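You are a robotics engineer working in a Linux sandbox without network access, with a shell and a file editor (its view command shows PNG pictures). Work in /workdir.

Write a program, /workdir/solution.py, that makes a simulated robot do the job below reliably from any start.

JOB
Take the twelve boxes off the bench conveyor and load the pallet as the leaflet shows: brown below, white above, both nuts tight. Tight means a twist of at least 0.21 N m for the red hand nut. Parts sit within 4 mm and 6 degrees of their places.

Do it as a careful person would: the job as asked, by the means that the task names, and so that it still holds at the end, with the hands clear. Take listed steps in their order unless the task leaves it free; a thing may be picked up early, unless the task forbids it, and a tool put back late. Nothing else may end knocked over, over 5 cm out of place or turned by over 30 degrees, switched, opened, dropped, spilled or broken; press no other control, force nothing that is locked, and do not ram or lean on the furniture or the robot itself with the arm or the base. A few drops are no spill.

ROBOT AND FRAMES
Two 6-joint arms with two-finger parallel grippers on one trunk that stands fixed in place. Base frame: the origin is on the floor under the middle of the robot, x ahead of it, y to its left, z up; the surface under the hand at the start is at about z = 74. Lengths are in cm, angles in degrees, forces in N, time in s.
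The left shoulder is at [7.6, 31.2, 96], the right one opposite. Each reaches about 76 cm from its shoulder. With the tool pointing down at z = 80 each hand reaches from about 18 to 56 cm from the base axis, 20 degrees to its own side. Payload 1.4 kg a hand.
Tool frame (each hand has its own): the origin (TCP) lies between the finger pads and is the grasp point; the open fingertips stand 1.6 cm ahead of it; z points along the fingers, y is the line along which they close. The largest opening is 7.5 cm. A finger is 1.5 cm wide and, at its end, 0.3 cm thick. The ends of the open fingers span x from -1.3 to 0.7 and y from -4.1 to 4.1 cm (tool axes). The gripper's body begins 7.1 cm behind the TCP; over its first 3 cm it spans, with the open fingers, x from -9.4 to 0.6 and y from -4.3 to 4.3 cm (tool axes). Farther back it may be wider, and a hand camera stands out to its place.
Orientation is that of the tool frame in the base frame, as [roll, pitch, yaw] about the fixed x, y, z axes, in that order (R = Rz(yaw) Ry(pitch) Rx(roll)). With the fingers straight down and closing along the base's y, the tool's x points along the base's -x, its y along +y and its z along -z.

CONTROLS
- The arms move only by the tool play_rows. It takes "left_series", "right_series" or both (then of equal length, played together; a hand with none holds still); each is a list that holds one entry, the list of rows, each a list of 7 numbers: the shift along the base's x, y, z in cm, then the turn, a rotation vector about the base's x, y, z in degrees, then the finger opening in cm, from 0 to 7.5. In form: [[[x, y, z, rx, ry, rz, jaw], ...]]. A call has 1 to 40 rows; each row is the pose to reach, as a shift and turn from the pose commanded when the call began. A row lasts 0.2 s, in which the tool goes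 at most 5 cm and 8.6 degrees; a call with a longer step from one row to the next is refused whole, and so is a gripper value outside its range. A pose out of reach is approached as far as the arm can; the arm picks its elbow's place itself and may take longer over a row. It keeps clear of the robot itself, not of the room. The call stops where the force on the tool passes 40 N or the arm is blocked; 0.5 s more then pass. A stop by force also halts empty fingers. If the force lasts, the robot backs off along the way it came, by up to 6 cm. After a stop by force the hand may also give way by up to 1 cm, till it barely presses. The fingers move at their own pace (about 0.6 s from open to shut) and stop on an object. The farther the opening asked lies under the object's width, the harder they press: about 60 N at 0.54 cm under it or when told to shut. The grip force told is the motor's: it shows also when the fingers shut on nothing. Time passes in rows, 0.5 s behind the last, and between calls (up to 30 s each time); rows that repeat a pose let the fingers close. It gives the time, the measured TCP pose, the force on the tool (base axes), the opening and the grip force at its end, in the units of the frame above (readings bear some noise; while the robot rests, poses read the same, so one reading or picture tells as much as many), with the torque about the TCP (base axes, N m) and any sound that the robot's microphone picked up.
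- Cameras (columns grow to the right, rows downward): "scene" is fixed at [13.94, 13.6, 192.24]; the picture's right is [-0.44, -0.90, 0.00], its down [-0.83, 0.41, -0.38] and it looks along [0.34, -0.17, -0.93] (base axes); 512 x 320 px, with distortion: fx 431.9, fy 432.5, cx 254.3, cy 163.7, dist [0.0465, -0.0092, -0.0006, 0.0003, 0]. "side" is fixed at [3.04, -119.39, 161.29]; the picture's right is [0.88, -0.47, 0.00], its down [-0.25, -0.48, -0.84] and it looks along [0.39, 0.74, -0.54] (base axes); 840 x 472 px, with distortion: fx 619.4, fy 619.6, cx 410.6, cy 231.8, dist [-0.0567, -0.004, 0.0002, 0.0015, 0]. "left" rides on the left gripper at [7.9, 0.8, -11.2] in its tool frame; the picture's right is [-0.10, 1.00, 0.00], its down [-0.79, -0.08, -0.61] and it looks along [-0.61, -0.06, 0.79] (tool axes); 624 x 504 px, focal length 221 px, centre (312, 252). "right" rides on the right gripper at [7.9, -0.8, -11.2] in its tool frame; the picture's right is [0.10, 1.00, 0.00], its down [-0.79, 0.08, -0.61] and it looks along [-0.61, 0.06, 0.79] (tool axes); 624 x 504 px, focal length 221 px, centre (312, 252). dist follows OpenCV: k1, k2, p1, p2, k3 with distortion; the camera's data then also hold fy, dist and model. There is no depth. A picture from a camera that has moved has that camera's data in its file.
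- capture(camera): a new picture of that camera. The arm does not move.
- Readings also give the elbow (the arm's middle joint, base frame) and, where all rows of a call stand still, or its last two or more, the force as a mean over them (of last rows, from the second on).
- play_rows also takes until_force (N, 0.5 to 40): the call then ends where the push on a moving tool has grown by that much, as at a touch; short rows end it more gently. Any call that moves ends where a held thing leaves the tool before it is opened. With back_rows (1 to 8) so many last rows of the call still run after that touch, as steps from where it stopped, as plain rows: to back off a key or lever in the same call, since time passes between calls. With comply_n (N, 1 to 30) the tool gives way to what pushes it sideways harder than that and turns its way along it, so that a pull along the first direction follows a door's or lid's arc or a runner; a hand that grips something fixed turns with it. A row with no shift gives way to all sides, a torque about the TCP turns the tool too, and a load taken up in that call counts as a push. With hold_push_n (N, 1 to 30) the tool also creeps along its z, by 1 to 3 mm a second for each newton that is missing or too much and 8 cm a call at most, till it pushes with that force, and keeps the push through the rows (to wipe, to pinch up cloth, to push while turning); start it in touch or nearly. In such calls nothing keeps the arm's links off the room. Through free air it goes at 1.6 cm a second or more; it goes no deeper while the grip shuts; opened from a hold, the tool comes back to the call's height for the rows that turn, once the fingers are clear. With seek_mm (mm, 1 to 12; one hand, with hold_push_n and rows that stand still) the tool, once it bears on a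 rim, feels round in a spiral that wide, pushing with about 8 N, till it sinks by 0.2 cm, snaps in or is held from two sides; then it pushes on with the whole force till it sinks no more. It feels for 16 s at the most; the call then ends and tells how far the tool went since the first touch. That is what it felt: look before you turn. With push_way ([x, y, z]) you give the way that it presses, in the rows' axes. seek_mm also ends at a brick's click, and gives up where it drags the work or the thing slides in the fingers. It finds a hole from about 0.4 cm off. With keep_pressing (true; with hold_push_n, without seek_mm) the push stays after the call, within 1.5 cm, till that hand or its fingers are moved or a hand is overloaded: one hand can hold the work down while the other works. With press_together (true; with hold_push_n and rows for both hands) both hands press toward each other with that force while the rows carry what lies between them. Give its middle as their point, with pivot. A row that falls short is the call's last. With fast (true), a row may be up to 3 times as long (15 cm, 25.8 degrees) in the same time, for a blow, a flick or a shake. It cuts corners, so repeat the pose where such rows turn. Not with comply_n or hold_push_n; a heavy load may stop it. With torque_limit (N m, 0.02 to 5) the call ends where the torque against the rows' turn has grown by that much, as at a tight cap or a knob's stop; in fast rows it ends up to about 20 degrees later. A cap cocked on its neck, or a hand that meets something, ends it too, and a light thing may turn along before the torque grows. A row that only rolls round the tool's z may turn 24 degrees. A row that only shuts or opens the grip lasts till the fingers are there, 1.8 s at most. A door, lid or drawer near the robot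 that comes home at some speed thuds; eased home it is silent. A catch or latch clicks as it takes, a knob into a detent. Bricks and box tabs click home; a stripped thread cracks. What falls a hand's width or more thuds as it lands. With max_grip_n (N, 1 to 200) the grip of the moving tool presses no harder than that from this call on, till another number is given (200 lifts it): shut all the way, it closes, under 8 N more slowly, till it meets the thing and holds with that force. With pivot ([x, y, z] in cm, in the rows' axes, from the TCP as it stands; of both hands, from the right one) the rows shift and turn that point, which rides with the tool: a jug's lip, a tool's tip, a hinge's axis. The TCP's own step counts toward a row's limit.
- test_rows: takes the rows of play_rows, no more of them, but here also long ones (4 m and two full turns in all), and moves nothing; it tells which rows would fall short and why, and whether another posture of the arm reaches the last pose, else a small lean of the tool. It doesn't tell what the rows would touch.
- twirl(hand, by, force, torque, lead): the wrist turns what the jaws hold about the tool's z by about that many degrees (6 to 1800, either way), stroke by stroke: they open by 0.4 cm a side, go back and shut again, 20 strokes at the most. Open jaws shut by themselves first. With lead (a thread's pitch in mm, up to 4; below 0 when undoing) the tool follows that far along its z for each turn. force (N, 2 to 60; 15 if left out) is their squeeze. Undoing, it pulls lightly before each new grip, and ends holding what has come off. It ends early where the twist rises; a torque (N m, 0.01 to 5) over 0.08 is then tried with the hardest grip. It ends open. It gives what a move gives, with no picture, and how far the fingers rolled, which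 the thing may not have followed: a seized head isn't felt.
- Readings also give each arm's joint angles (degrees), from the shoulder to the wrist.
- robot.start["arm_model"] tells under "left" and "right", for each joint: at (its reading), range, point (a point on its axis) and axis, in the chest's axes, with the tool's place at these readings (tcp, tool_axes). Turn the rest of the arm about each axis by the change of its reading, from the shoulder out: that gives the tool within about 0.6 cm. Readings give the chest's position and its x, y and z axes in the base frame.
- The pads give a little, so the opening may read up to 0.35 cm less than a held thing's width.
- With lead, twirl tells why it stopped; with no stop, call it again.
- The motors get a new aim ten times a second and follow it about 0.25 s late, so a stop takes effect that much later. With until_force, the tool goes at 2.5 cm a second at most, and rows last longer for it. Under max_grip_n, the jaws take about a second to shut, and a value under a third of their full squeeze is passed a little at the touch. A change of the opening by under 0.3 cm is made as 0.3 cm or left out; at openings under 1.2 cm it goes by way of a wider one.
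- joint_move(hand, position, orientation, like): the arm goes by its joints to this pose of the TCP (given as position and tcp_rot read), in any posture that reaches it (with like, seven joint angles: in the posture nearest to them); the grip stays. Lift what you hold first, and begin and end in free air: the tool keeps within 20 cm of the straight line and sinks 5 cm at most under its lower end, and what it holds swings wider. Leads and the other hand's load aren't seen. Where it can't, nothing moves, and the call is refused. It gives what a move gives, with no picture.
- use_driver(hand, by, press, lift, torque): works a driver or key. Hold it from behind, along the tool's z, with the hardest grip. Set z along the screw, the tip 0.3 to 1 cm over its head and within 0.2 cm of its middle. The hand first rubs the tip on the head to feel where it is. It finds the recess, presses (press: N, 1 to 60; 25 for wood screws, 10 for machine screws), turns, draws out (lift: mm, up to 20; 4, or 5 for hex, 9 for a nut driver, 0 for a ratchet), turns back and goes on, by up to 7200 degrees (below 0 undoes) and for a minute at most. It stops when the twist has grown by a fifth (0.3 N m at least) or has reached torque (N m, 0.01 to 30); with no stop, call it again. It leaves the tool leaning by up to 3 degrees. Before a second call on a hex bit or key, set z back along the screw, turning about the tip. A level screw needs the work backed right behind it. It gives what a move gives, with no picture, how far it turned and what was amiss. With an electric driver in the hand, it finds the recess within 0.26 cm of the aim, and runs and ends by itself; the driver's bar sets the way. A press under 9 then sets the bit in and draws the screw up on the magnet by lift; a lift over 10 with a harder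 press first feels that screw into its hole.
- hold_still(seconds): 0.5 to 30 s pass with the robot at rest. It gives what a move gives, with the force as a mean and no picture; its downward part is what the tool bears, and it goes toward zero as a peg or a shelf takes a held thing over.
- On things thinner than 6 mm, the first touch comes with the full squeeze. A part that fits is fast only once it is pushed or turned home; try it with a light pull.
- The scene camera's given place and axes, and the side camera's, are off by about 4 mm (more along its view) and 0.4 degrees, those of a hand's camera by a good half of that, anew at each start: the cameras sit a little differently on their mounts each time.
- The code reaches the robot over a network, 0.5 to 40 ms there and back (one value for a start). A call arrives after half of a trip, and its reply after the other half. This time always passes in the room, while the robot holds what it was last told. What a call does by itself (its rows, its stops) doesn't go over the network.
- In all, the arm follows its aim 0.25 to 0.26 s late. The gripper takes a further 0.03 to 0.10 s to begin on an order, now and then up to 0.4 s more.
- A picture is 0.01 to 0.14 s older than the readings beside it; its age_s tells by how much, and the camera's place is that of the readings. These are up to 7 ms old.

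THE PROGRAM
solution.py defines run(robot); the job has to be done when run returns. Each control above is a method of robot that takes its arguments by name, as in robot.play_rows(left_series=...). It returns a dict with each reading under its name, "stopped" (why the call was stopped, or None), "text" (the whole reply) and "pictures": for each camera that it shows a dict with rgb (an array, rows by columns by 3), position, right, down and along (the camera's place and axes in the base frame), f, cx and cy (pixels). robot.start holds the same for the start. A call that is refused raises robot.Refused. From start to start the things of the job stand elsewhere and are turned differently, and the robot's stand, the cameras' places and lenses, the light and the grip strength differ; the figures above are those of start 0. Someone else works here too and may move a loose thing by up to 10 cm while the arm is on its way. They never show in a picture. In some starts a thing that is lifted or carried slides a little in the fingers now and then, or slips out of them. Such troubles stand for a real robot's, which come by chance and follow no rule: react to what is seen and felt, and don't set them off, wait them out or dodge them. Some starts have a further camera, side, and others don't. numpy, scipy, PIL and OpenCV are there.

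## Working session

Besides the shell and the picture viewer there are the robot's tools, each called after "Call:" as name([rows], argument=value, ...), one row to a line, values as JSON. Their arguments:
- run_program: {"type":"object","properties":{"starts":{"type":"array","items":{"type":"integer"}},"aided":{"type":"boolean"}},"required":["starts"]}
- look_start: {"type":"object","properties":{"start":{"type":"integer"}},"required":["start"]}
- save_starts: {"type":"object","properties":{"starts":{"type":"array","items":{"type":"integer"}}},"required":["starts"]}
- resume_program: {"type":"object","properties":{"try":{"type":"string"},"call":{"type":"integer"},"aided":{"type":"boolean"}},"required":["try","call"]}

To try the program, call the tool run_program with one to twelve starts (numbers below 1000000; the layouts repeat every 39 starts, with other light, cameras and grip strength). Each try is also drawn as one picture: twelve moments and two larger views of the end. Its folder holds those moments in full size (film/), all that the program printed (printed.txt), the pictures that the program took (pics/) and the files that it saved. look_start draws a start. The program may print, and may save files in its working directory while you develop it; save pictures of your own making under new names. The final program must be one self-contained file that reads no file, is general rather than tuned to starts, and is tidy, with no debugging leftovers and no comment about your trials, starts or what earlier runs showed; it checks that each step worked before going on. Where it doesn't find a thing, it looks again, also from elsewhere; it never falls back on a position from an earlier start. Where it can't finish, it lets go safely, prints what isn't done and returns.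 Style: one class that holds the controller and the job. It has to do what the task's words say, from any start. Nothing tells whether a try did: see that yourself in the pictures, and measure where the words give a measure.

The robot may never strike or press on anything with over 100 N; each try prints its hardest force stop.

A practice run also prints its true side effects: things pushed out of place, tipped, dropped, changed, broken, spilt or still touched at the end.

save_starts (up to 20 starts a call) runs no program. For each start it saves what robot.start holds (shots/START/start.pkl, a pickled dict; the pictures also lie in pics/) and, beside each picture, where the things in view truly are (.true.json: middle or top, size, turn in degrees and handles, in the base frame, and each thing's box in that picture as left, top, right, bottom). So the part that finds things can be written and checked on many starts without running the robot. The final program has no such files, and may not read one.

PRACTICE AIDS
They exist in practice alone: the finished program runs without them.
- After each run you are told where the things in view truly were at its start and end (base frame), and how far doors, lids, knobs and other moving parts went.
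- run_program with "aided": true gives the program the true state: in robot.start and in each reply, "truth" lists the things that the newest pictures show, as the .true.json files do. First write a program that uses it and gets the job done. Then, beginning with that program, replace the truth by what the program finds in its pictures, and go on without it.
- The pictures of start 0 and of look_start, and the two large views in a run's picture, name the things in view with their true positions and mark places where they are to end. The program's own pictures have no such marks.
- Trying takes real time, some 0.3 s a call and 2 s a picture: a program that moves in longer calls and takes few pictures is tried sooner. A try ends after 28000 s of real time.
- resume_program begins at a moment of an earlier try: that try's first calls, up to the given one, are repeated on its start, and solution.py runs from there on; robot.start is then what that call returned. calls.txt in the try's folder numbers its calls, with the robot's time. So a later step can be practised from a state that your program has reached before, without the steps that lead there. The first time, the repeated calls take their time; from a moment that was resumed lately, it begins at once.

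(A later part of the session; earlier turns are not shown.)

```bash
cd /workdir/src; cat p7_hands.py
```

```text
    # ---- finding things

    def search_views(self):
        """Pictures to search in: from above with the arms away, then from one lookout after another."""
        for hand in SIDE:
            self.park(hand)
        yield self.snap("scene")
        for hand in SIDE:
            for point in carry(self.world("bench") @ inverse(shift(*FURNITURE["bench"])), np.array(LOOKOUTS[hand])):
                with suppress(RuntimeError):
                    view = self.peer_at(hand, point)
                    yield self.snap("scene")
                    yield view

    def find(self, names):
        """Find those of these parts whose place is not known. Tells which they were."""
        views, sought = self.search_views(), [name for name in names if name not in self.parts]
        while missing := [name for name in sought if name not in self.parts]:
            view = next(views, None)
            if view is None:
                raise RuntimeError("not found: " + ", ".join(missing))
            for name in missing:
                fit = self.search(view, name)  # DEV
                say('  search', view.frame, name, fit, self.world(name)[:3, 2:].T.ravel() if fit else '') if len(missing) < 17 or not fit else None; continue  # DEV
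                self.search(view, name)
        for name in sought:    # one picture, however often it is used, tells no more than this
            self.doubt(name, np.array(FOUND) / 3)
        return sought

    def examine(self, *names):
        """Take a close look at these parts, and make sure where they are."""
        point = np.mean([carry(self.world(name), hull_points(kind_of(name))).mean(0) for name in names], 0)
        hand = min(SIDE, key=lambda hand: norm(point - SHOULDER[hand]))
        self.confirm(self.peer_at(hand, point), *names)

    def take_stock(self):
        """Check from above that the loose parts are where the model has them, and find the others."""
        loose = [name for name in MOVABLE if name not in self.stowed]
        for name, fit in self.track(next(self.search_views())).fits.items():
            if name in loose and fit < FAIR:
                self.forget(name)
        for name in self.find(loose):
            self.examine(name)

    def look(self, hand):
        """Correct the model by a picture of a hand's camera. If little fits, the arm may be far off its readings."""
        view, before, best = self.snap(hand), self.remembered(), Record(support=-np.inf)
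        for share in (0, 0.3, 0.6):
            self.recall(before)
            self.doubt(hand + " base", share * np.repeat((1.6, 0), 3))
            self.doubt((hand, "offset"), share * np.array(JOINT_ERRORS["offset"]))
            verdict = self.track(view)
            if sum(verdict.support.values()) > best.support + 40:
                view.verdict, best = verdict, Record(support=sum(verdict.support.values()), memory=self.remembered())
            say('  REALIGN', share, verdict.overall, view.verdict is verdict) if share or verdict.overall < 0.42 else None  # DEV
            if view.verdict.overall > (FAIR + CLEAR) / 2:
                break
        in_place = [fit > FAIR for name, fit in view.verdict.fits.items() if self.parent[name] in (None, "rack")]
        if len(in_place) >= 3 and np.mean(in_place) <= 0.5 and view.verdict.overall < FAIR:
            self.recall(before)
            raise RuntimeError(f"the {hand} camera does not see what it should")
        self.recall(best.memory)
        return view

    def check_grip(self, view, name):
        """Find out from a picture whether a held part has slid in the fingers. Tells how well it fits."""
        hand, fit = self.parent[name], view.verdict.fits.get(name, GOOD)
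        if name in POSTS:    # only its ends show how it is turned, so even a good fit proves little
            slides = spin(y=(-24, -16, -8, 8, 16, 24))
        elif fit < CLEAR:
            slides = moved(spin(y=np.linspace(-24, 24, 13)), self.random.normal(size=(13, 6)) * SLID)
        else:
            return fit
        poses = self.world(hand) @ shift(z=PINCH) @ slides @ shift(z=-PINCH) @ self.local[name]
        was = self.local[name]  # DEV
        fit = self.best_fit(view, name, poses, SLID, hand, view.verdict.support[name] + (3 if name in POSTS else 8)) or fit
        say('  REGRIP', name, fit, difference(was, self.local[name])) if was is not self.local[name] else None  # DEV
        return fit

    def confirm(self, view, *names):
        """Make sure by a hand camera's picture where these parts are."""
        say('  look', {n: np.round([view.fit.get(n, [0])[0], view.verdict.fits.get(n, -1)], 2).tolist() for n in names}, 'bad', [n for n, f in view.verdict.fits.items() if f < FAIR])  # DEV
        for name in names:
            fit, needed = view.verdict.fits.get(name, GOOD), FAIR
            if self.parent[name] in SIDE:
                fit, needed = self.check_grip(view, name), POOR
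            elif name in self.parent.values():
                needed = POOR
            elif fit < CLEAR:
                T = self.world(name)  # DEV
                fit = self.search(view, name) or fit
                say('  REFIT', name, fit, difference(T, self.world(name)))  # DEV
            if fit < needed * 0.8 ** self.misses[name]:    # what keeps turning up again is just hard to see
                self.misses[name] += 1
                if needed == FAIR:
                    self.forget(name)
                raise RuntimeError(f"{name} is not where it was")

    # ---- picking and placing

    def close_on(self, hand, name, width, force):
        """Shut the fingers, wait till they press steadily, and make sure that they have met something."""
        reply = self.play(hand, self.posture(hand), jaw=0, hold=2, max_grip_n=force)
        for _ in range(8):
            before = self.opening[hand]
            if reply[hand + "_gripper_force"] > 20 and before < width + 0.03:
                break
            reply = self.robot.hold_still(seconds=0.6)
            self.take_reply(reply, [])
            if reply[hand + "_gripper_force"] > 15 and self.opening[hand] > before - 0.03:
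                break
        say('  closed', self.opening[hand], reply[hand + "_gripper_force"])  # DEV
        if self.opening[hand] < width - 0.6:
            raise RuntimeError(f"the fingers missed {name}")

    def let_go(self, hand, opening):
        """Ease off, open the fingers and draw them clear."""
        self.glide(hand, self.world(hand), free=False)
        self.trim[hand] = self.trim[hand].clip(-0.3, 0.3)
        self.glide(hand, self.world(hand), jaw=opening, hold=1, free=False)
        name = self.load(hand)
        if name:
            self.put(name, self.world(name), SET_DOWN)
        self.glide(hand, backed(self.world(hand), HOVER), pace=1.2, hold=1)

    def come_over(self, hand, name, approach, opening):
        """Hover over a part and look. Tells whether the part lies as it did when the approach was planned."""
        self.park(OTHER[hand])
        planned = self.world(name) @ approach
        self.travel(hand, backed(planned, HOVER), opening)
        self.doubt(name, JOSTLED)
        self.confirm(self.look(hand), name)
        return norm(difference(planned, self.world(name) @ approach) * (1, 1, 1, 0.15, 0.15, 0.15)) < 1

    def reach_down(self, hand, target):
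        """Lower the hovering hand, and make sure that nothing was in its way."""
        self.glide(hand, backed(target, HOVER - 0.5), target)
        say('  at grip', difference(target, self.world(hand)))  # DEV
        if norm(difference(target, self.world(hand))[:3]) > 0.3:
            self.glide(hand, target)
        if norm(difference(target, self.world(hand))[:3]) > 0.7:
            raise RuntimeError(f"something is in the way of the {hand} fingers")

    def pick(self, move):
        """Take up the part over which the hand hovers, and see how it sits in the fingers."""
        hand, name = move.hand, move.name
        target = self.world(name) @ move.approach
        self.reach_down(hand, target)
        self.close_on(hand, name, move.width, GRIP_FORCE[kind_of(name)])
        as_it_stood = inverse(self.world(hand)) @ self.world(name)
        # Closing squares the part with the fingers and centres it between them.
        miss = difference(np.eye(4), inverse(target) @ self.world(hand)) * (1, 0, 1, 0, 1, 0)
        self.put(name, self.world(hand) @ inverse(move.grip @ moved(np.eye(4), miss)), IN_GRIP, hand)
        self.glide(hand, backed(target, HOVER), hold=1)
        if self.opening[hand] > move.width + 0.3:
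            self.put(name, self.world(hand) @ as_it_stood, STRAYED, hand)
        was = self.local[name]  # DEV
        self.check_grip(self.look(hand), name)
        say('  lifted', self.opening[hand], 'in hand', difference(was, self.local[name]), 'trim', self.trim[hand])  # DEV

    def place(self, hand, name, seat):
        held = Record(tools=inverse(self.local[name])[None], width=np.array([self.opening[hand]]))
        (cost,), (turn,), (opening,) = self.place_costs(hand, name, held, seat)
        if np.isinf(cost):
            raise RuntimeError(f"{name} cannot be placed as it is held")
        say('  place', cost, difference(np.eye(4), turn), opening)  # DEV

        def aim(height, ahead=0):
            tool = shift(z=height) @ self.world(seat.parent) @ seat.local @ turn @ inverse(self.local[name])
            return pose(p=ahead * np.cross(tool[:3, 1], (0, 0, 1))) @ tool

        def offset():
            return difference(self.world(seat.parent) @ seat.local @ turn, self.world(name))

        self.travel(hand, aim(seat.entry + 1.5))
        for attempt, ahead in enumerate((0, 0, 0.3, -0.3, 0.55, -0.55)):    # the camera judges distance worst
            # Below this height it is in. A box that hangs askew in the fingers reads a little high.
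            level = max(seat.entry - 0.4, min(0.17 + 0.15 * attempt, 0.5)) if seat.parent else np.inf
            self.doubt(name, np.array(SLID) / 2)
            was = self.local[name]  # DEV
            if seat.parent:
                self.confirm(self.look(hand), name, "pallet")
            else:
                self.check_grip(self.look(hand), name)
            say('  hover', offset(), 'slid', difference(was, self.local[name]))  # DEV
            if seat.entry:
                self.settle(hand, aim(seat.entry + 0.6, ahead), 0.25 if name in BOXES else 0.15)
                say('  settled', offset())  # DEV
            pressed = aim(seat.entry - 1, ahead)
            self.glide(hand, pressed, pace=0.5, free=False)
            say('  down', offset())  # DEV
            if offset()[2] > level:
                angles = np.arange(14) + self.random.uniform(0, 7)
                radii = np.r_[np.linspace(0.15, 0.5, 13), 0]
                self.glide(hand, *shift(radii * np.cos(angles), radii * np.sin(angles)) @ pressed, free=False)
                say('  wiggled', offset())  # DEV
            if offset()[2] < level:
                break
            self.glide(hand, aim(seat.entry + 0.8), hold=1)
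            self.doubt(seat.parent, JOSTLED)
        else:
            raise RuntimeError(f"{name} does not go in")
        if seat.entry > POCKET_DEPTH:
            self.glide(hand, aim(-1), free=False)
            say('  home', offset())  # DEV
        self.let_go(hand, opening)
        if seat.parent:
            self.doubt(seat.parent, JOSTLED)
        self.put(name, self.world(seat.parent) @ seat.local, SET_DOWN, seat.parent)
        self.confirm(self.look(hand), name)

    def sits(self, name, seat):
        """Whether a part is seen to be in a seat."""
        T = self.world(name)
        off = difference(nearest(self.world(seat.parent) @ seat.local @ symmetries(kind_of(name)), T), T)
        self.off = off if norm(off[:3]) < 3 else getattr(self, 'off', None)  # DEV
        if name in NUTS:
            return norm(off[:2]) < 0.6 and -THREAD_RUN - 0.5 < off[2] < 0.5 and norm(off[3:5]) < 12
        return norm(off[:2]) < 0.36 and -0.5 < off[2] < 0.25 and norm(off[3:]) < 5

    # ---- getting out of trouble

    def put_down(self, hand):
        """Set what a hand holds on a free spot nearby."""
        name = self.load(hand)
        tools = self.free_spots(name, self.world(name)) @ inverse(self.local[name])
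        cost, opening = self.stances(hand, tools, shift(z=HOVER) @ tools, np.full(len(tools), self.opening[hand]),
                                     self.solids([name]))
        if not np.isfinite(cost).any():
            raise RuntimeError(f"there is no room to put {name} down")
        k = (cost + norm(tools[:, :3, 3] - self.world(hand)[:3, 3], axis=1) / 5).argmin()
        self.travel(hand, shift(z=HOVER) @ tools[k])
        self.glide(hand, shift(z=-1) @ tools[k], pace=0.5, free=False)
        self.let_go(hand, opening[k])
        self.doubt(name, STRAYED)

    def withdraw(self, hand):
        """Get a hand out of whatever it was doing, empty it and park it."""
        self.trim[hand] = np.zeros(6)
        if self.load(hand) and self.opening[hand] < EMPTY:
            self.forget(self.load(hand))
        if not self.load(hand) and not self.jaw[hand]:
            self.let_go(hand, self.opening[hand] + 1)
        for _ in range(4):
            if self.gaps(hand, self.posture(hand), self.opening[hand], self.solids([hand])) < 2:
                with suppress(RuntimeError):
                    self.glide(hand, shift(z=3) @ self.world(hand))
        if self.load(hand):
            self.put_down(hand)
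        self.park(hand)

    def stand_clear(self):
        self.take_reply(self.robot.hold_still(seconds=1), [])
        for hand in SIDE:
            if not self.parked(hand):
                self.withdraw(hand)
```

```bash
cd /workdir/src; cat p3_vision.py
```

```text
# ----------------------------------------------------------------------------------------- vision

# Brightness and two colour differences: edges are compared in these.
OPPONENT = np.array([[0.58, 0.58, 0.58], [1.4, -1.4, 0], [0.8, 0.8, -1.6]], np.float32).T


def likeness(rgb, colour, glare=0):
    """From 0 to 1: how well pixels pass for a colour, lit or shaded, pale or strong."""
    rgb = rgb - (rgb.min(-1) - np.min(colour, -1)).clip(0, glare)[..., None]
    light, due = (np.sum(c, axis=-1, keepdims=True) + 60 for c in (rgb, colour))
    tint = (np.asarray(colour) + 20) / due - 1 / 3
    off, strength = (rgb + 20) / light - 1 / 3 - tint, norm(tint, axis=-1)
    along = (off * tint).sum(-1) / (strength + 1e-6)
    hue = ((off ** 2).sum(-1) - along ** 2) / (0.04 + 0.08 * strength) ** 2
    shading = np.log(light / due)[..., 0] / np.maximum(0.6, 0.3 + 3 * strength)
    return np.exp(-hue - (along / (0.04 + 0.36 * strength)) ** 4 - shading ** 4)


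def neutralized(rgb):
    """The picture without its colour cast."""
    pixels, gain = rgb[::3, ::3].reshape(-1, 3).astype(float), np.ones(3)
    for width in (0.3, 0.2, 0.12):
        grey = pixels[(np.ptp(pixels * gain, axis=1) < width * pixels.max(1)) & (np.abs(pixels.max(1) - 150) < 90)]
        if len(grey) > 200:
            gain = np.median(grey.mean(1, keepdims=True) / grey, axis=0)
    return (rgb * gain).astype(np.float32)


def project(view, points):
    seen = carry(inverse(view.eye), points)
    return seen[..., :2] / seen[..., 2:].clip(0.5) * view.focal + view.centre


def sample(image, pixels):
    return cv2.remap(image, pixels.astype(np.float32), None, cv2.INTER_LINEAR, borderMode=cv2.BORDER_REPLICATE)


def in_front(corners):
    """The part of a polygon that lies more than 1 cm ahead of the camera."""
    kept = []
    for a, b in zip(corners, np.roll(corners, -1, 0)):
        if a[2] >= 1:
            kept.append(a)
        if (a[2] >= 1) != (b[2] >= 1):
            kept.append(a + (b - a) * (1 - a[2]) / (b[2] - a[2]))
    return np.array(kept)


def render(view, items):
    """Draw (mesh, pose, light) items at twice the picture's resolution, as surface numbers and inverse depths."""
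    rows, columns = 2 * np.array(view.rgb.shape[:2])
    focal, centre = (2 * view.focal).astype(np.float32), (2 * view.centre + 0.5).astype(np.float32)
    ids, near = np.zeros((rows, columns), np.int16), np.zeros((rows, columns), np.float32)
    paints, owner, upward, edges = ["void"], [-1], [1.0], [np.zeros((0, 7))]
    for number, (shape, T, light) in enumerate(items):
        T_seen, base = inverse(view.eye) @ T, len(paints)
        points, normals = carry(T_seen, shape.points), shape.normals @ T_seen[:3, :3].T
        offsets = shape.offsets + normals @ T_seen[:3, 3]
        paints += shape.paints
        owner += [number] * len(shape.paints)
        upward += list(light * shape.facing @ T[2, :3])
        ahead = np.maximum.reduceat(points[:, 2], shape.first[:-1]) > 1
        for face in np.flatnonzero((offsets < -1e-3) & ahead):
            corners = points[shape.first[face]:shape.first[face + 1]]
            if corners[:, 2].min() < 1:
                corners = in_front(corners)
            uv = corners[:, :2] / corners[:, 2:] * focal + centre
            left, top = np.maximum(np.ceil(uv.min(0)), 0).astype(int)
            right, bottom = np.minimum(np.ceil(uv.max(0)), (columns, rows)).astype(int)
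            if left >= right or top >= bottom:
                continue
            following = np.arange(1, len(uv) + 1) % len(uv)
            run, drop = (uv[following] - uv).T
            x, y = np.arange(left, right, dtype=np.float32), np.arange(top, bottom, dtype=np.float32)[:, None]
            crossing = (uv[:, 0] + (y - uv[:, 1]) * run / np.where(drop == 0, 1, drop)).astype(np.float32)
            a, b, c = (normals[face] / offsets[face]).astype(np.float32)
            nearness = (x - centre[0]) * a / focal[0] + ((y - centre[1]) * b / focal[1] + c)
            window = np.s_[top:bottom, left:right]
            shown = (x >= crossing[:, drop > 0].max(1)[:, None]) & (x < crossing[:, drop < 0].min(1)[:, None])
            shown &= nearness > near[window]
            np.copyto(near[window], nearness, where=shown)
            ids[window][shown] = base + shape.surface[face]
            edges.append(np.column_stack([corners, corners[following], [base + shape.surface[face]] * len(uv)]))
    shaded = np.array([PAINTS[p] for p in paints]) * (SHADE + (1 - SHADE) * np.clip(upward, 0, 1))[:, None]
    return Record(ids=ids, near=near, paints=paints, colours=shaded, owner=np.array(owner), edges=np.vstack(edges))


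def edge_points(view, drawing, spacing=4):
    """Points along the visible edges of a drawing: pixel, outward normal, place in space and owner."""
    def at(layer, pixels):
        index = np.rint(2 * pixels + 0.5).astype(int).clip(0, np.array(layer.shape[::-1]) - 1)
        return layer[index[:, 1], index[:, 0]]

    edges = drawing.edges
    start, end = (edges[:, k:k + 2] / edges[:, k + 2:k + 3] * view.focal + view.centre for k in (0, 3))
    length = norm(end - start, axis=1)
    count = np.where(length > 1, np.clip(length // spacing, 1, 600), 0).astype(int)
    i = np.repeat(np.arange(len(edges)), count)
    t = (np.arange(len(i)) - np.repeat(np.cumsum(count) - count, count) + 0.5) / count[i]
    uv = start[i] + (end - start)[i] * t[:, None]
    nearness = (1 - t) / edges[i, 2] + t / edges[i, 5]
    normal = (end - start)[i, ::-1] * (-1, 1) / length[i, None]
    inner, outer = edges[i, 6].astype(int), at(drawing.ids, uv + 0.5 * normal)
    k = np.flatnonzero((at(drawing.ids, uv - 0.5 * normal) == inner) & (outer != inner)
                       & (at(drawing.near, uv + 0.5 * normal) < 1.02 * nearness) & at(view.clear, uv / 2 - 0.25))
    cells = np.c_[uv[k] // (0.75 * spacing), np.minimum(inner, outer)[k], np.maximum(inner, outer)[k]]
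    k = k[np.unique(cells, axis=0, return_index=True)[1]]
    seen = np.c_[(uv[k] - view.centre) / view.focal, np.ones(len(k))] / nearness[k, None]
    # Shifts count in pixels, or in coarser steps so near the camera that the model's own faults would show.
    coarse = (view.focal[0] * 0.065 * nearness[k, None]).clip(1)
    # Steps that each point moves along its normal, per unit of a motion about the origin.
    pull = normal[k] * view.focal / seen[:, 2:] / coarse
    pull = np.c_[pull, -(pull * seen[:, :2]).sum(1) / seen[:, 2]] @ view.eye[:3, :3].T
    places = carry(view.eye, seen)
    return Record(uv=uv[k], normal=normal[k], coarse=coarse, span=np.minimum(length[i[k]], spacing),
                  places=places, slope=np.c_[pull, np.radians(np.cross(places, pull))],
                  owner=drawing.owner[inner[k]], beyond=drawing.owner[outer[k]])


def paint(view, drawing, patch):
    """The drawing as a picture. Each patch of a surface takes the colour seen there, if that is like its own."""
    def mean_colours(labels, presumed):
        labels = labels[::2, ::2][pure]
        area = np.bincount(labels, minlength=len(presumed))
        total = np.stack([np.bincount(labels, channel, len(presumed)) for channel in pixels.T], 1)
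        return (total + 4 * presumed) / (area[:, None] + 4), area

    kernel = np.ones((3, 3), np.uint8)
    pure = (cv2.erode(drawing.ids, kernel) == cv2.dilate(drawing.ids, kernel))[::2, ::2] & view.clear
    pixels = view.rgb[pure]
    seen, area = mean_colours(drawing.ids, drawing.colours)
    plain = ~np.isin(drawing.paints, ANY_COLOUR)
    drawing.area = area * plain
    drawing.likeness = likeness(seen, drawing.colours, [GLARE.get(p, 0) for p in drawing.paints])
    trust = np.where(plain, (2 * drawing.likeness).clip(0, 1), 1)[:, None]
    rows, columns = (np.arange(n, dtype=np.int32) // (2 * patch) for n in drawing.ids.shape)
    labels = (rows[:, None] * (columns[-1] + 1) + columns) * len(seen) + drawing.ids
    used = np.bincount(labels.ravel()) > 0
    labels, surface = np.take(np.cumsum(used) - 1, labels), np.flatnonzero(used) % len(seen)
    colours = trust[surface] * mean_colours(labels, seen[surface])[0] + ((1 - trust) * drawing.colours)[surface]
    picture = np.take(colours.astype(np.float32), labels, 0)
    return cv2.GaussianBlur(cv2.resize(picture, None, fx=0.5, fy=0.5, interpolation=cv2.INTER_AREA), (0, 0), 0.6)


def match_edges(view, drawn, edges, reach):
    """For each edge point, the four best shifts along its normal to a like edge in the picture."""
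    def steps(image, half):
        line = edges.uv[:, None] + np.arange(-half - 0.5, half + 1)[:, None] * (edges.normal * edges.coarse)[:, None]
        along = (edges.normal[:, ::-1] * (1, -1) * edges.span[:, None] / 3)[:, None]
        return np.diff(sum(sample(image, line + k * along) for k in (-1, 0, 1)) / 3, axis=1) @ OPPONENT

    taper = np.array([0.35, 0.85, 1, 0.85, 0.35], np.float32)
    wanted = steps(drawn, 2)
    found = np.lib.stride_tricks.sliding_window_view(steps(view.rgb, reach + 3), 5, axis=1)
    contrast = np.sqrt(np.einsum("nkc,k->n", wanted ** 2, taper))[:, None] + 1e-3
    response = np.einsum("ndck,nkc->nd", found, wanted * taper[:, None]) / contrast
    quality = response / np.sqrt(np.einsum("ndck,k->nd", found ** 2, taper) + 9 + (0.3 * contrast) ** 2)
    before, peak, after = response[:, :-2], response[:, 1:-1], response[:, 2:]
    quality = quality[:, 1:-1] * np.minimum(1, (3 * contrast + 5) / peak.clip(1)) ** 0.5
    quality *= (peak > before) & (peak >= after) & (contrast > 3)
    fraction = ((before - after) / (2 * np.minimum(before - 2 * peak + after, -1e-6))).clip(-0.5, 0.5)
    best = np.argsort(-quality, axis=1)[:, :4]
    edges.contrast = contrast[:, 0]
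    edges.shifts = np.take_along_axis(np.arange(-reach, reach + 1) + fraction, best, 1)
    edges.merit = ((np.take_along_axis(quality, best, 1) - 0.45) / 0.45).clip(0, 1) ** 2


def fit_motion(slope, shifts, merit, mean, covariance, reach, random):
    """The motion of one part that best explains its edge matches, given a prior.

    Returns the evidence as an information matrix and vector, and how well each edge point agrees.
    """
    def votes(motions, blur):
        return merit * np.exp(-0.5 * ((shifts - (motions @ slope.T)[..., None]) / blur).astype(np.float32) ** 2)

    root, motion = np.linalg.cholesky(covariance), mean
    if norm(slope @ root) > 0.8 * len(slope) ** 0.5 and reach > 3:
        # Random search, in steps that move the edges by a few pixels at most.
        _, gain, axes = np.linalg.svd(slope @ root / len(slope) ** 0.5, full_matrices=False)
        trials = np.array([np.zeros(6), -solve(root, mean)])
        for stride, blur in ((reach / 2.5, 2), (reach / 6, 1.4), (reach / 12, 1)):
            strides = random.normal(size=(160, 6)) * np.minimum(stride / reach * 3, stride / (gain + 1e-9))
            trials = np.vstack([trials, trials[np.arange(160) % len(trials)] + strides @ axes])
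            support = votes(mean + trials @ root.T, blur).max(2).sum(1)
            trials = trials[np.argsort((trials ** 2).sum(1) / 2 - support)[:8]]
        motion = mean + root @ trials[0]
    for blur in (1.5, 1.5, 1, 1, 0.7, 0.7):
        vote = votes(motion, blur)
        agreement = vote.sum(1) / (vote.sum(1) + 0.25)
        weighted = slope.T * agreement / 0.8 ** 2
        matrix, evidence = weighted @ slope, weighted @ ((vote * shifts).sum(1) / (vote.sum(1) + 1e-9))
        motion = mean + covariance @ solve(np.eye(6) + matrix @ covariance, evidence - matrix @ mean)
    return matrix, evidence, agreement


def weakest_agreement(agreement, normals):
    """Mean agreement of a part's edges across the direction in which they agree least."""
    agreeing, all_edges = normals.T * agreement @ normals + 0.5 * np.eye(2), normals.T @ normals + np.eye(2)
    return np.linalg.eigvals(solve(all_edges, agreeing)).real.min()


def gradients(image, blur=1.0):
    """Colour gradients along x and y, scaled so that all clear edges count alike."""
    smooth = cv2.GaussianBlur(image, (0, 0), blur) @ OPPONENT
    slopes = np.dstack([cv2.Sobel(smooth, -1, 1, 0, scale=1 / 8), cv2.Sobel(smooth, -1, 0, 1, scale=1 / 8)])
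    return slopes / np.sqrt((slopes ** 2).sum(2, keepdims=True) + 36)


def align_pictures(view, drawn, edges, chosen, T, root, random):
    """The motion of a frame T, in its own axes, that best lays chosen edges of a drawing over the picture's.

    root is a square root of the motion's covariance.
    """
    def overlap(motions):
        pixels = project(view, carry(T @ moved(np.eye(4), motions) @ inverse(T), edges.places[k]))
        return sum((sample(s, pixels) * w).sum((1, 2)) for s, w in zip(seen, wanted))

    k, trials = random.permutation(np.flatnonzero(chosen))[:500], np.zeros((1, 6))
    for blur, stride, count in ((3.5, 1.3, 6000), (3, 0.3, 2000), (2, 0.2, 1500), (1.5, 0.1, 1500)):
        trials = trials[np.arange(count) % len(trials)] + stride * random.normal(size=(count, 6))
        seen = [layers * view.clear[..., None] for layers in np.dsplit(gradients(view.rgb, blur), 2)]
        wanted = [sample(layers, edges.uv[None, k]) for layers in np.dsplit(gradients(drawn, blur), 2)]
        score = np.concatenate([overlap(batch @ root.T) for batch in np.split(trials, count // 500)])
        trials = trials[np.argsort((trials ** 2).sum(1) / 2 - score)[:int(40 * stride)]]
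    return root @ trials[0]


def resemblance(view, faces, poses, colour_maps, slopes_x, slopes_y):
    """From 0 to 1 for each pose: how well a solid there fits the picture, by colour and by edges.

    colour_maps tells how like the solid each pixel is, in light and in shade.
    """
    shape, eye = mesh(faces), carry(inverse(poses), view.eye[None, :3, 3])[:, 0]
    colour = area = edge = outline = 1e-6
    for (corners, _), normal, offset in zip(faces, shape.normals, shape.offsets):
        pixels, facing = project(view, carry(poses, corners)).astype(np.float32), eye @ normal > offset
        middle, run = pixels.mean(1, keepdims=True), np.roll(pixels, -1, 1) - pixels
        size = facing * np.abs((pixels[..., 0] * run[..., 1] - pixels[..., 1] * run[..., 0]).sum(1))
        lit, shaded = sum(sample(colour_maps, middle + k * (pixels - middle)).mean(1) for k in (0.55, 0.8)).T / 2
        colour = colour + size * np.where(poses[:, 2, :3] @ normal > 0.5, lit, shaded)
        for t in (0.15, 0.5, 0.85):
            across = (sample(slopes_x, pixels + t * run) * run[..., 1:]
                      - sample(slopes_y, pixels + t * run) * run[..., :1])
            edge = edge + facing * norm(across, axis=2).sum(1) / 3
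        area, outline = area + size, outline + facing * norm(run, axis=2).sum(1)
    return colour / (area + 1) * edge / (outline + 1)
```

```bash
cd /workdir/src; cat p9_job.py; cat p5_move.py
```

```text
    # ---- the job

    def survey(self):
        """Find everything on the bench, and learn the arms' errors from pictures of it."""
        if "rack" not in self.parts:
            self.put("bench", shift(50, 0, BENCH_TOP + ROD_TOP + 1), 0.1)    # stay above whatever may stand there
            for hand in SIDE:
                self.park(hand)
            self.put("bench", shift(54, -18, BENCH_TOP), 0.1)
            self.find(["rack"])
        self.find(MOVABLE)
        for hand in SIDE:
            for point in carry(self.world("rack"), np.array(LOOKOUTS[hand][:2])):
                self.peer_at(hand, point)
        view = next(self.search_views())
        drawing = self.draw(view)
        loose = np.append(np.isin(self.parts, MOVABLE), False)[drawing.owner][drawing.ids[::2, ::2]]
        self.home, self.backdrop = self.world("pallet"), view.rgb * (view.clear & ~loose)[..., None]

    def seats(self, parent, places, height, entry):
        """Seats on the pallet or the plate, the farthest first. entry is the height at which their guides begin."""
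        T = self.world(parent)
        return [Record(parent=parent, local=shift(*place, height), entry=entry)
                for place in sorted(places, key=lambda place: -(T[:2, :2] @ place) @ (1, 0.1))]

    def carry_out(self, move):
        """Make a planned move, unless a closer look shows that the part lies otherwise."""
        if np.isinf(move.cost):
            raise RuntimeError("a part is in the way and cannot be moved")
        say('MOVE', move.hand, move.name, self.world(move.name)[:2, 3], '->', move.seat.parent, move.seat.local[:2, 3], 'cost', move.cost, 'grip', move.grip[:3, 3], move.grip[:3, 2], 'pitch', norm(difference(move.grip, move.approach)[3:]), 'open', move.opening)  # DEV
        if self.come_over(move.hand, move.name, move.approach, move.opening) and not self.sits(move.name, move.seat):
            self.pick(move)
            self.place(move.hand, move.name, move.seat)
            say('  sits', self.sits(move.name, move.seat), self.off)  # DEV

    def stow(self, names, *where):
        """Carry out a step of the leaflet: bring these parts into their seats, and look them over."""
        checked = False
        for _ in range(3 * len(names) + 6):
            seats = self.seats(*where)
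            sitting = np.array([[self.sits(name, seat) for seat in seats] for name in names])
            loose = [name for name, row in zip(names, sitting) if not row.any()]
            if loose:
                on_pallet = [name for name in loose if self.over_pallet(name)]
                self.carry_out(self.next_move(on_pallet or loose, seats[sitting.any(0).argmin()]))
            elif not checked:
                for name in names:
                    self.put(name, self.world(name), SET_DOWN, seats[0].parent)
                self.examine(*names)
            else:
                self.stowed += names
                return
            checked = not loose
        raise RuntimeError(f"a {kind_of(names[0])} part does not stay in its seat")

    def over_pallet(self, name):
        points = carry(inverse(self.world("pallet")) @ self.world(name), hull_points(kind_of(name)))
        return (np.abs(points[:, :2]) < np.array(SIZE["pallet"][:2]) / 2).all(1).any()

    def persist(self, step, *arguments):
        """Carry out a step. After trouble, stand clear, look at everything and go on. Tells whether it worked."""
        for attempt in range(8):
            try:
                if attempt:
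                    self.stand_clear()
                if attempt and self.home is not None:
                    self.take_stock()
                step(*arguments)
                return True
            except (RuntimeError, self.robot.Refused) as trouble:
                print("Trouble:", trouble)
                self.balked += [self.world(hand) for hand in SIDE if not self.parked(hand)]
        return False

    def steps(self):
        return [("survey the bench", self.survey),
                ("bring the pallet within reach", self.draw_up_pallet),
                ("load the brown boxes", self.stow, BOXES[:6], "pallet", POCKETS, DECK, POCKET_DEPTH),
                ("lay the plate on", self.stow, ["plate"], "pallet", [(0, 0)], PLATE_LEVEL, ROD_TOP - PLATE_LEVEL),
                ("load the white boxes", self.stow, BOXES[6:], "plate", POCKETS, SIZE["plate"][2], POCKET_DEPTH),
                ("set the corner posts", self.stow, POSTS, "pallet", SOCKETS, DECK, SOCKET_DEPTH),
                ("lay the lid on", self.stow, ["lid"], "pallet", [(0, 0)], LID_LEVEL, ROD_TOP - LID_LEVEL),
                ("put the nuts on", self.stow, NUTS, "pallet", RODS, NUT_LEVEL + THREAD_RUN, NUT[2] - THREAD_RUN),
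                ("tighten the first nut", self.tighten, RODS[0]),
                ("tighten the second nut", self.tighten, RODS[1]),
                ("put the pallet back", self.push_back_pallet),
                ("clear the hands", self.stand_clear)]

    def work(self, steps):
        while steps and self.persist(*steps[0][1:]):
            say('DONE', steps[0][0])  # DEV
            del steps[0]
        if steps:
            print("Not done:", "; ".join(step[0] for step in steps))
            with suppress(RuntimeError, self.robot.Refused):
                self.stand_clear()


def run(robot):
    loader = PalletLoader(robot)
    loader.work(loader.steps())
    # ---- moving

    def reach_for(self, hand, tools):
        """Postures for true tool poses, and their strain. A pose has to be in reach both truly and as it is read."""
        joints, plain = (backward(hand, inverse(self.world(frame)) @ tools) for frame in (hand + " base", "trunk"))
        return joints, np.maximum(strain(plain), strain(joints - self.error[hand, "offset"]))

    def nearly(self, hand, tool):
        """The posture for a tool pose; if need be, with the tool leant a little about the fingertips."""
        for lean in range(13):
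            x, y = lean * circle(0, 0, 1, 0)[:12 if lean else 1, :2].T
            tips = moved(tool @ shift(z=FINGER[0][0]), np.c_[np.zeros((len(x), 3)), x, y, 0 * x])
            joints, effort = self.reach_for(hand, tips @ shift(z=-FINGER[0][0]))
            if np.isfinite(effort.min()):
                return joints[effort.argmin()]
        raise RuntimeError(f"a pose is out of the {hand} arm's reach")

    def tool_at(self, hand, joints):
        return self.world(hand + " base") @ forward(hand, joints)

    def arm_spheres(self, hand, joints, opening):
        base, spheres = self.world(hand + " base"), gripper_spheres(hand, opening)
        tool, links = arm_links(hand, joints)
        middles = np.concatenate([carry(base @ tool, spheres[:, :3]), carry(base, links)], -2)
        return middles, np.r_[spheres[:, 3], np.full(links.shape[-2], 5)]

    def gaps(self, hand, joints, opening, solids):
        """Clearance of the arm, and of what it holds, in each posture."""
        gaps, name = clearance(*self.arm_spheres(hand, joints, opening), solids), self.load(hand)
        if name:
            hull = carry(self.tool_at(hand, joints) @ self.local[name], hull_points(kind_of(name)))
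            gaps = np.minimum(gaps, clearance(hull, 0, solids))
        return gaps

    def route(self, hand, goal, opening):
        """Postures on a short and roomy way to a tool pose, and the clearance at each. Loads are kept low."""
        def length(a, b):
            return norm((a - b) * (0.9, 0.8, 0.6, 0.4, 0.3, 0.22), axis=-1)

        def toll(gap):
            return 1 + 60 * np.exp(-gap.clip(-2) / 0.7)

        def height_toll(joints):
            height = forward(hand, joints)[:, 2, 3] - forward(hand, ends)[:, 2, 3].max()
            return bool(self.load(hand)) * height.clip(0) / 5

        solids = self.solids(without=[hand])
        ends = np.array([self.posture(hand), self.nearly(hand, goal)])
        for count in (40, 200):
            # Waypoints: above each end, above the direct way, and on it with the whole arm raised.
            shares = vector(0, 1, self.random.uniform(-0.2, 1.2, count).clip(0, 1))
            direct = ends[0] + shares[..., None] * (ends[1] - ends[0])
            rise = self.random.uniform(1.3, 4.2, (count, 1, 1)) ** 2
            away = rise * self.random.normal((0, 0, 1), (0.3, 0.3, 0), (count, 3, 3))
            away[:3] = vector(0, 0, [[3], [7], [12]])
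            above, effort = self.reach_for(hand, pose(p=away) @ self.tool_at(hand, direct))
            raised = direct[:, 2] + self.random.uniform((-6, -40, -20, -20, -8, -8), (6, 0, 25, 10, 8, 8), (count, 6))
            usable = np.isfinite(self.reach_for(hand, self.tool_at(hand, raised))[1] + strain(raised))
            nodes = np.vstack([ends, above[np.isfinite(effort)], raised[usable]])
            room = self.gaps(hand, nodes, opening, solids)
            tolls, rates, stretches = toll(room), 0.6 + toll(room) / 6 + height_toll(nodes) / 2, {}
            cost = length(nodes[:, None], nodes) * (rates[:, None] + rates) + tolls[:, None] + tolls
            cost[0, 1] = 1e-3
            while True:    # stretches are only examined once they lie on the cheapest way
                previous, way = dijkstra(cost, indices=0, return_predecessors=True)[1], [1]
                while way[0]:
                    way.insert(0, previous[way[0]])
                legs = list(zip(way, way[1:]))
                if all(leg in stretches for leg in legs):
                    break
                for a, b in set(legs) - set(stretches):
                    path = np.linspace(nodes[a], nodes[b], int(length(nodes[a], nodes[b]) / 1.3) + 3)
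                    stretches[a, b] = np.c_[path, self.gaps(hand, path, opening, solids)][1:]
                    rate = np.mean(toll(stretches[a, b][:, 6]) + height_toll(path[1:]))
                    cost[a, b] = 4 + length(nodes[a], nodes[b]) * rate
            path = np.vstack([np.r_[ends[0], room[0]]] + [stretches[leg] for leg in legs])
            if path[:, 6].min() > min(room[0], room[1], 0.8) - 0.3:
                return path[:, :6], path[:, 6]
        raise RuntimeError(f"the {hand} arm has no clear way")

    def play(self, hand, postures, jaw=None, hold=0, **options):
        """Take the arm through true postures, a row each, allowing for joint errors and friction."""
        if jaw is not None:
            self.jaw[hand] = min(jaw, FULL_OPENING)
        postures = np.reshape(postures, (-1, 6))
        lead = FRICTION_LAG * np.tanh(np.diff(postures, axis=0, prepend=[self.posture(hand)]) / 0.2)
        rows = [self.command[hand]]
        for aim in forward(hand, postures - self.joint_error(hand, postures) + self.trim[hand] + lead):
            step = difference(rows[-1], aim)
            count = int(max(norm(step[:3]) / 4.9, norm(step[3:]) / 8.4)) + 1
            rows += list(moved(rows[-1], np.linspace(0, step, count + 1)[1:]))
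        rows = np.array(rows[1:] + rows[-1:] * hold)
        for chunk in np.array_split(rows, (len(rows) + 39) // 40):
            series = np.c_[difference(self.command[hand], chunk), np.full(len(chunk), self.jaw[hand])]
            reply = self.robot.play_rows(**{hand + "_series": [series.tolist()]}, **options)
            self.take_reply(reply, [hand])
            stopped = reply["stopped"] or "out of reach" * ("out of reach" in reply["text"])
            self.command[hand] = self.reading[hand] if stopped else chunk[-1]
            if stopped:
                raise RuntimeError(f"the {hand} arm was stopped: {stopped}")
            if self.load(hand) and self.opening[hand] < EMPTY:
                raise RuntimeError(f"{self.load(hand)} has slipped out")
        return reply

    def retrim(self, hand, wanted):
        """Learn from where the free arm has come to rest; small misses are mostly chance."""
        miss = (wanted - self.posture(hand)).clip(-3, 3)
        trim = self.trim[hand] + miss * (0.3 + 0.6 * np.abs(miss).clip(0, 1))
        self.trim[hand] = trim.clip(-TRIM_LIMIT, TRIM_LIMIT)

    def travel(self, hand, goal, jaw=None):
        """Go to a tool pose round whatever is in the way; slowly where there is little room."""
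        path, gaps = self.route(hand, goal, max(self.opening[hand], jaw or 0))
        tools = forward(hand, path)
        steps = difference(tools[:-1], tools[1:])
        steps = np.maximum(norm(steps[:, :3], axis=1), 0.56 * norm(steps[:, 3:], axis=1)) + 1e-6
        done = np.cumsum(steps) - steps / 2
        speed = np.minimum((1 + 0.8 * gaps[1:]).clip(1, 4.5), np.sqrt(0.5 + 2.5 * np.minimum(done, steps.sum() - done)))
        clock = np.r_[0, np.cumsum(steps / speed)]
        ticks = np.linspace(0, clock[-1], int(clock[-1]) + 2)[1:]
        self.play(hand, np.column_stack([np.interp(ticks, clock, joint) for joint in path.T]), jaw, hold=1)
        self.retrim(hand, path[-1])

    def glide(self, hand, *goals, pace=1.0, free=True, **options):
        """Go through tool poses in straight lines, pace cm a row; free means that nothing is touched."""
        tools = [self.world(hand)]
        for goal in goals:
            step = difference(tools[-1], goal)
            count = int(max(norm(step[:3]), 0.2 * norm(step[3:])) / pace) + 1
            tools += list(moved(tools[-1], np.linspace(0, step, count + 1)[1:]))
        path = [self.nearly(hand, tool) for tool in tools[1:]]
        reply = self.play(hand, path, **options)
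        if free:
            self.retrim(hand, path[-1])
        return reply

    def settle(self, hand, goal, tolerance, pace=1.0):
        """Glide to a tool pose and correct until the hand is that close to it."""
        for _ in range(5):
            self.glide(hand, goal, pace=pace)
            if norm(difference(self.world(hand), goal)[:3] * (1, 1, 0.6)) < tolerance:
                break

    def parked(self, hand):
        return np.abs(self.posture(hand) - REST[hand]).max() < 10

    def park(self, hand):
        """Put an arm beside the trunk. A move by joints makes its commanded pose known again."""
        if not self.parked(hand):
            self.travel(hand, self.tool_at(hand, REST[hand]))
            angles = Rotation.from_matrix(self.command[hand][:3, :3]).as_euler("xyz", degrees=True)
            self.take_reply(self.robot.joint_move(hand=hand, position=self.command[hand][:3, 3].tolist(),
                                                  orientation=angles.tolist()), [hand])
            self.trim[hand] = np.zeros(6)

    def peer_at(self, hand, point):
        """Bring a hand's camera over a point, from a side that the arm finds easy, and take a picture."""
        self.park(OTHER[hand])
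        aside, slant, distance = self.random.uniform((-70, 20, 25), (70, 60, 40), (600, 3)).T
        eyes = pose(p=point) @ spin(z=heading(point - SHOULDER[hand]) + aside) @ spin(y=-slant) @ shift(z=distance)
        tools = eyes @ spin(y=CAMERA_SLANT) @ DOWN @ pose(p=-CAMERA_PLACE)
        joints, cost = self.reach_for(hand, tools)
        usable = np.flatnonzero(np.isfinite(cost))
        if len(usable):
            usable = usable[self.gaps(hand, joints[usable], FULL_OPENING, self.solids(without=[hand])) > 4]
        if not len(usable):
            raise RuntimeError(f"the {hand} camera cannot be brought there")
        self.travel(hand, tools[usable[(cost + slant / 15 + distance / 4)[usable].argmin()]], FULL_OPENING)
        return self.look(hand)
```

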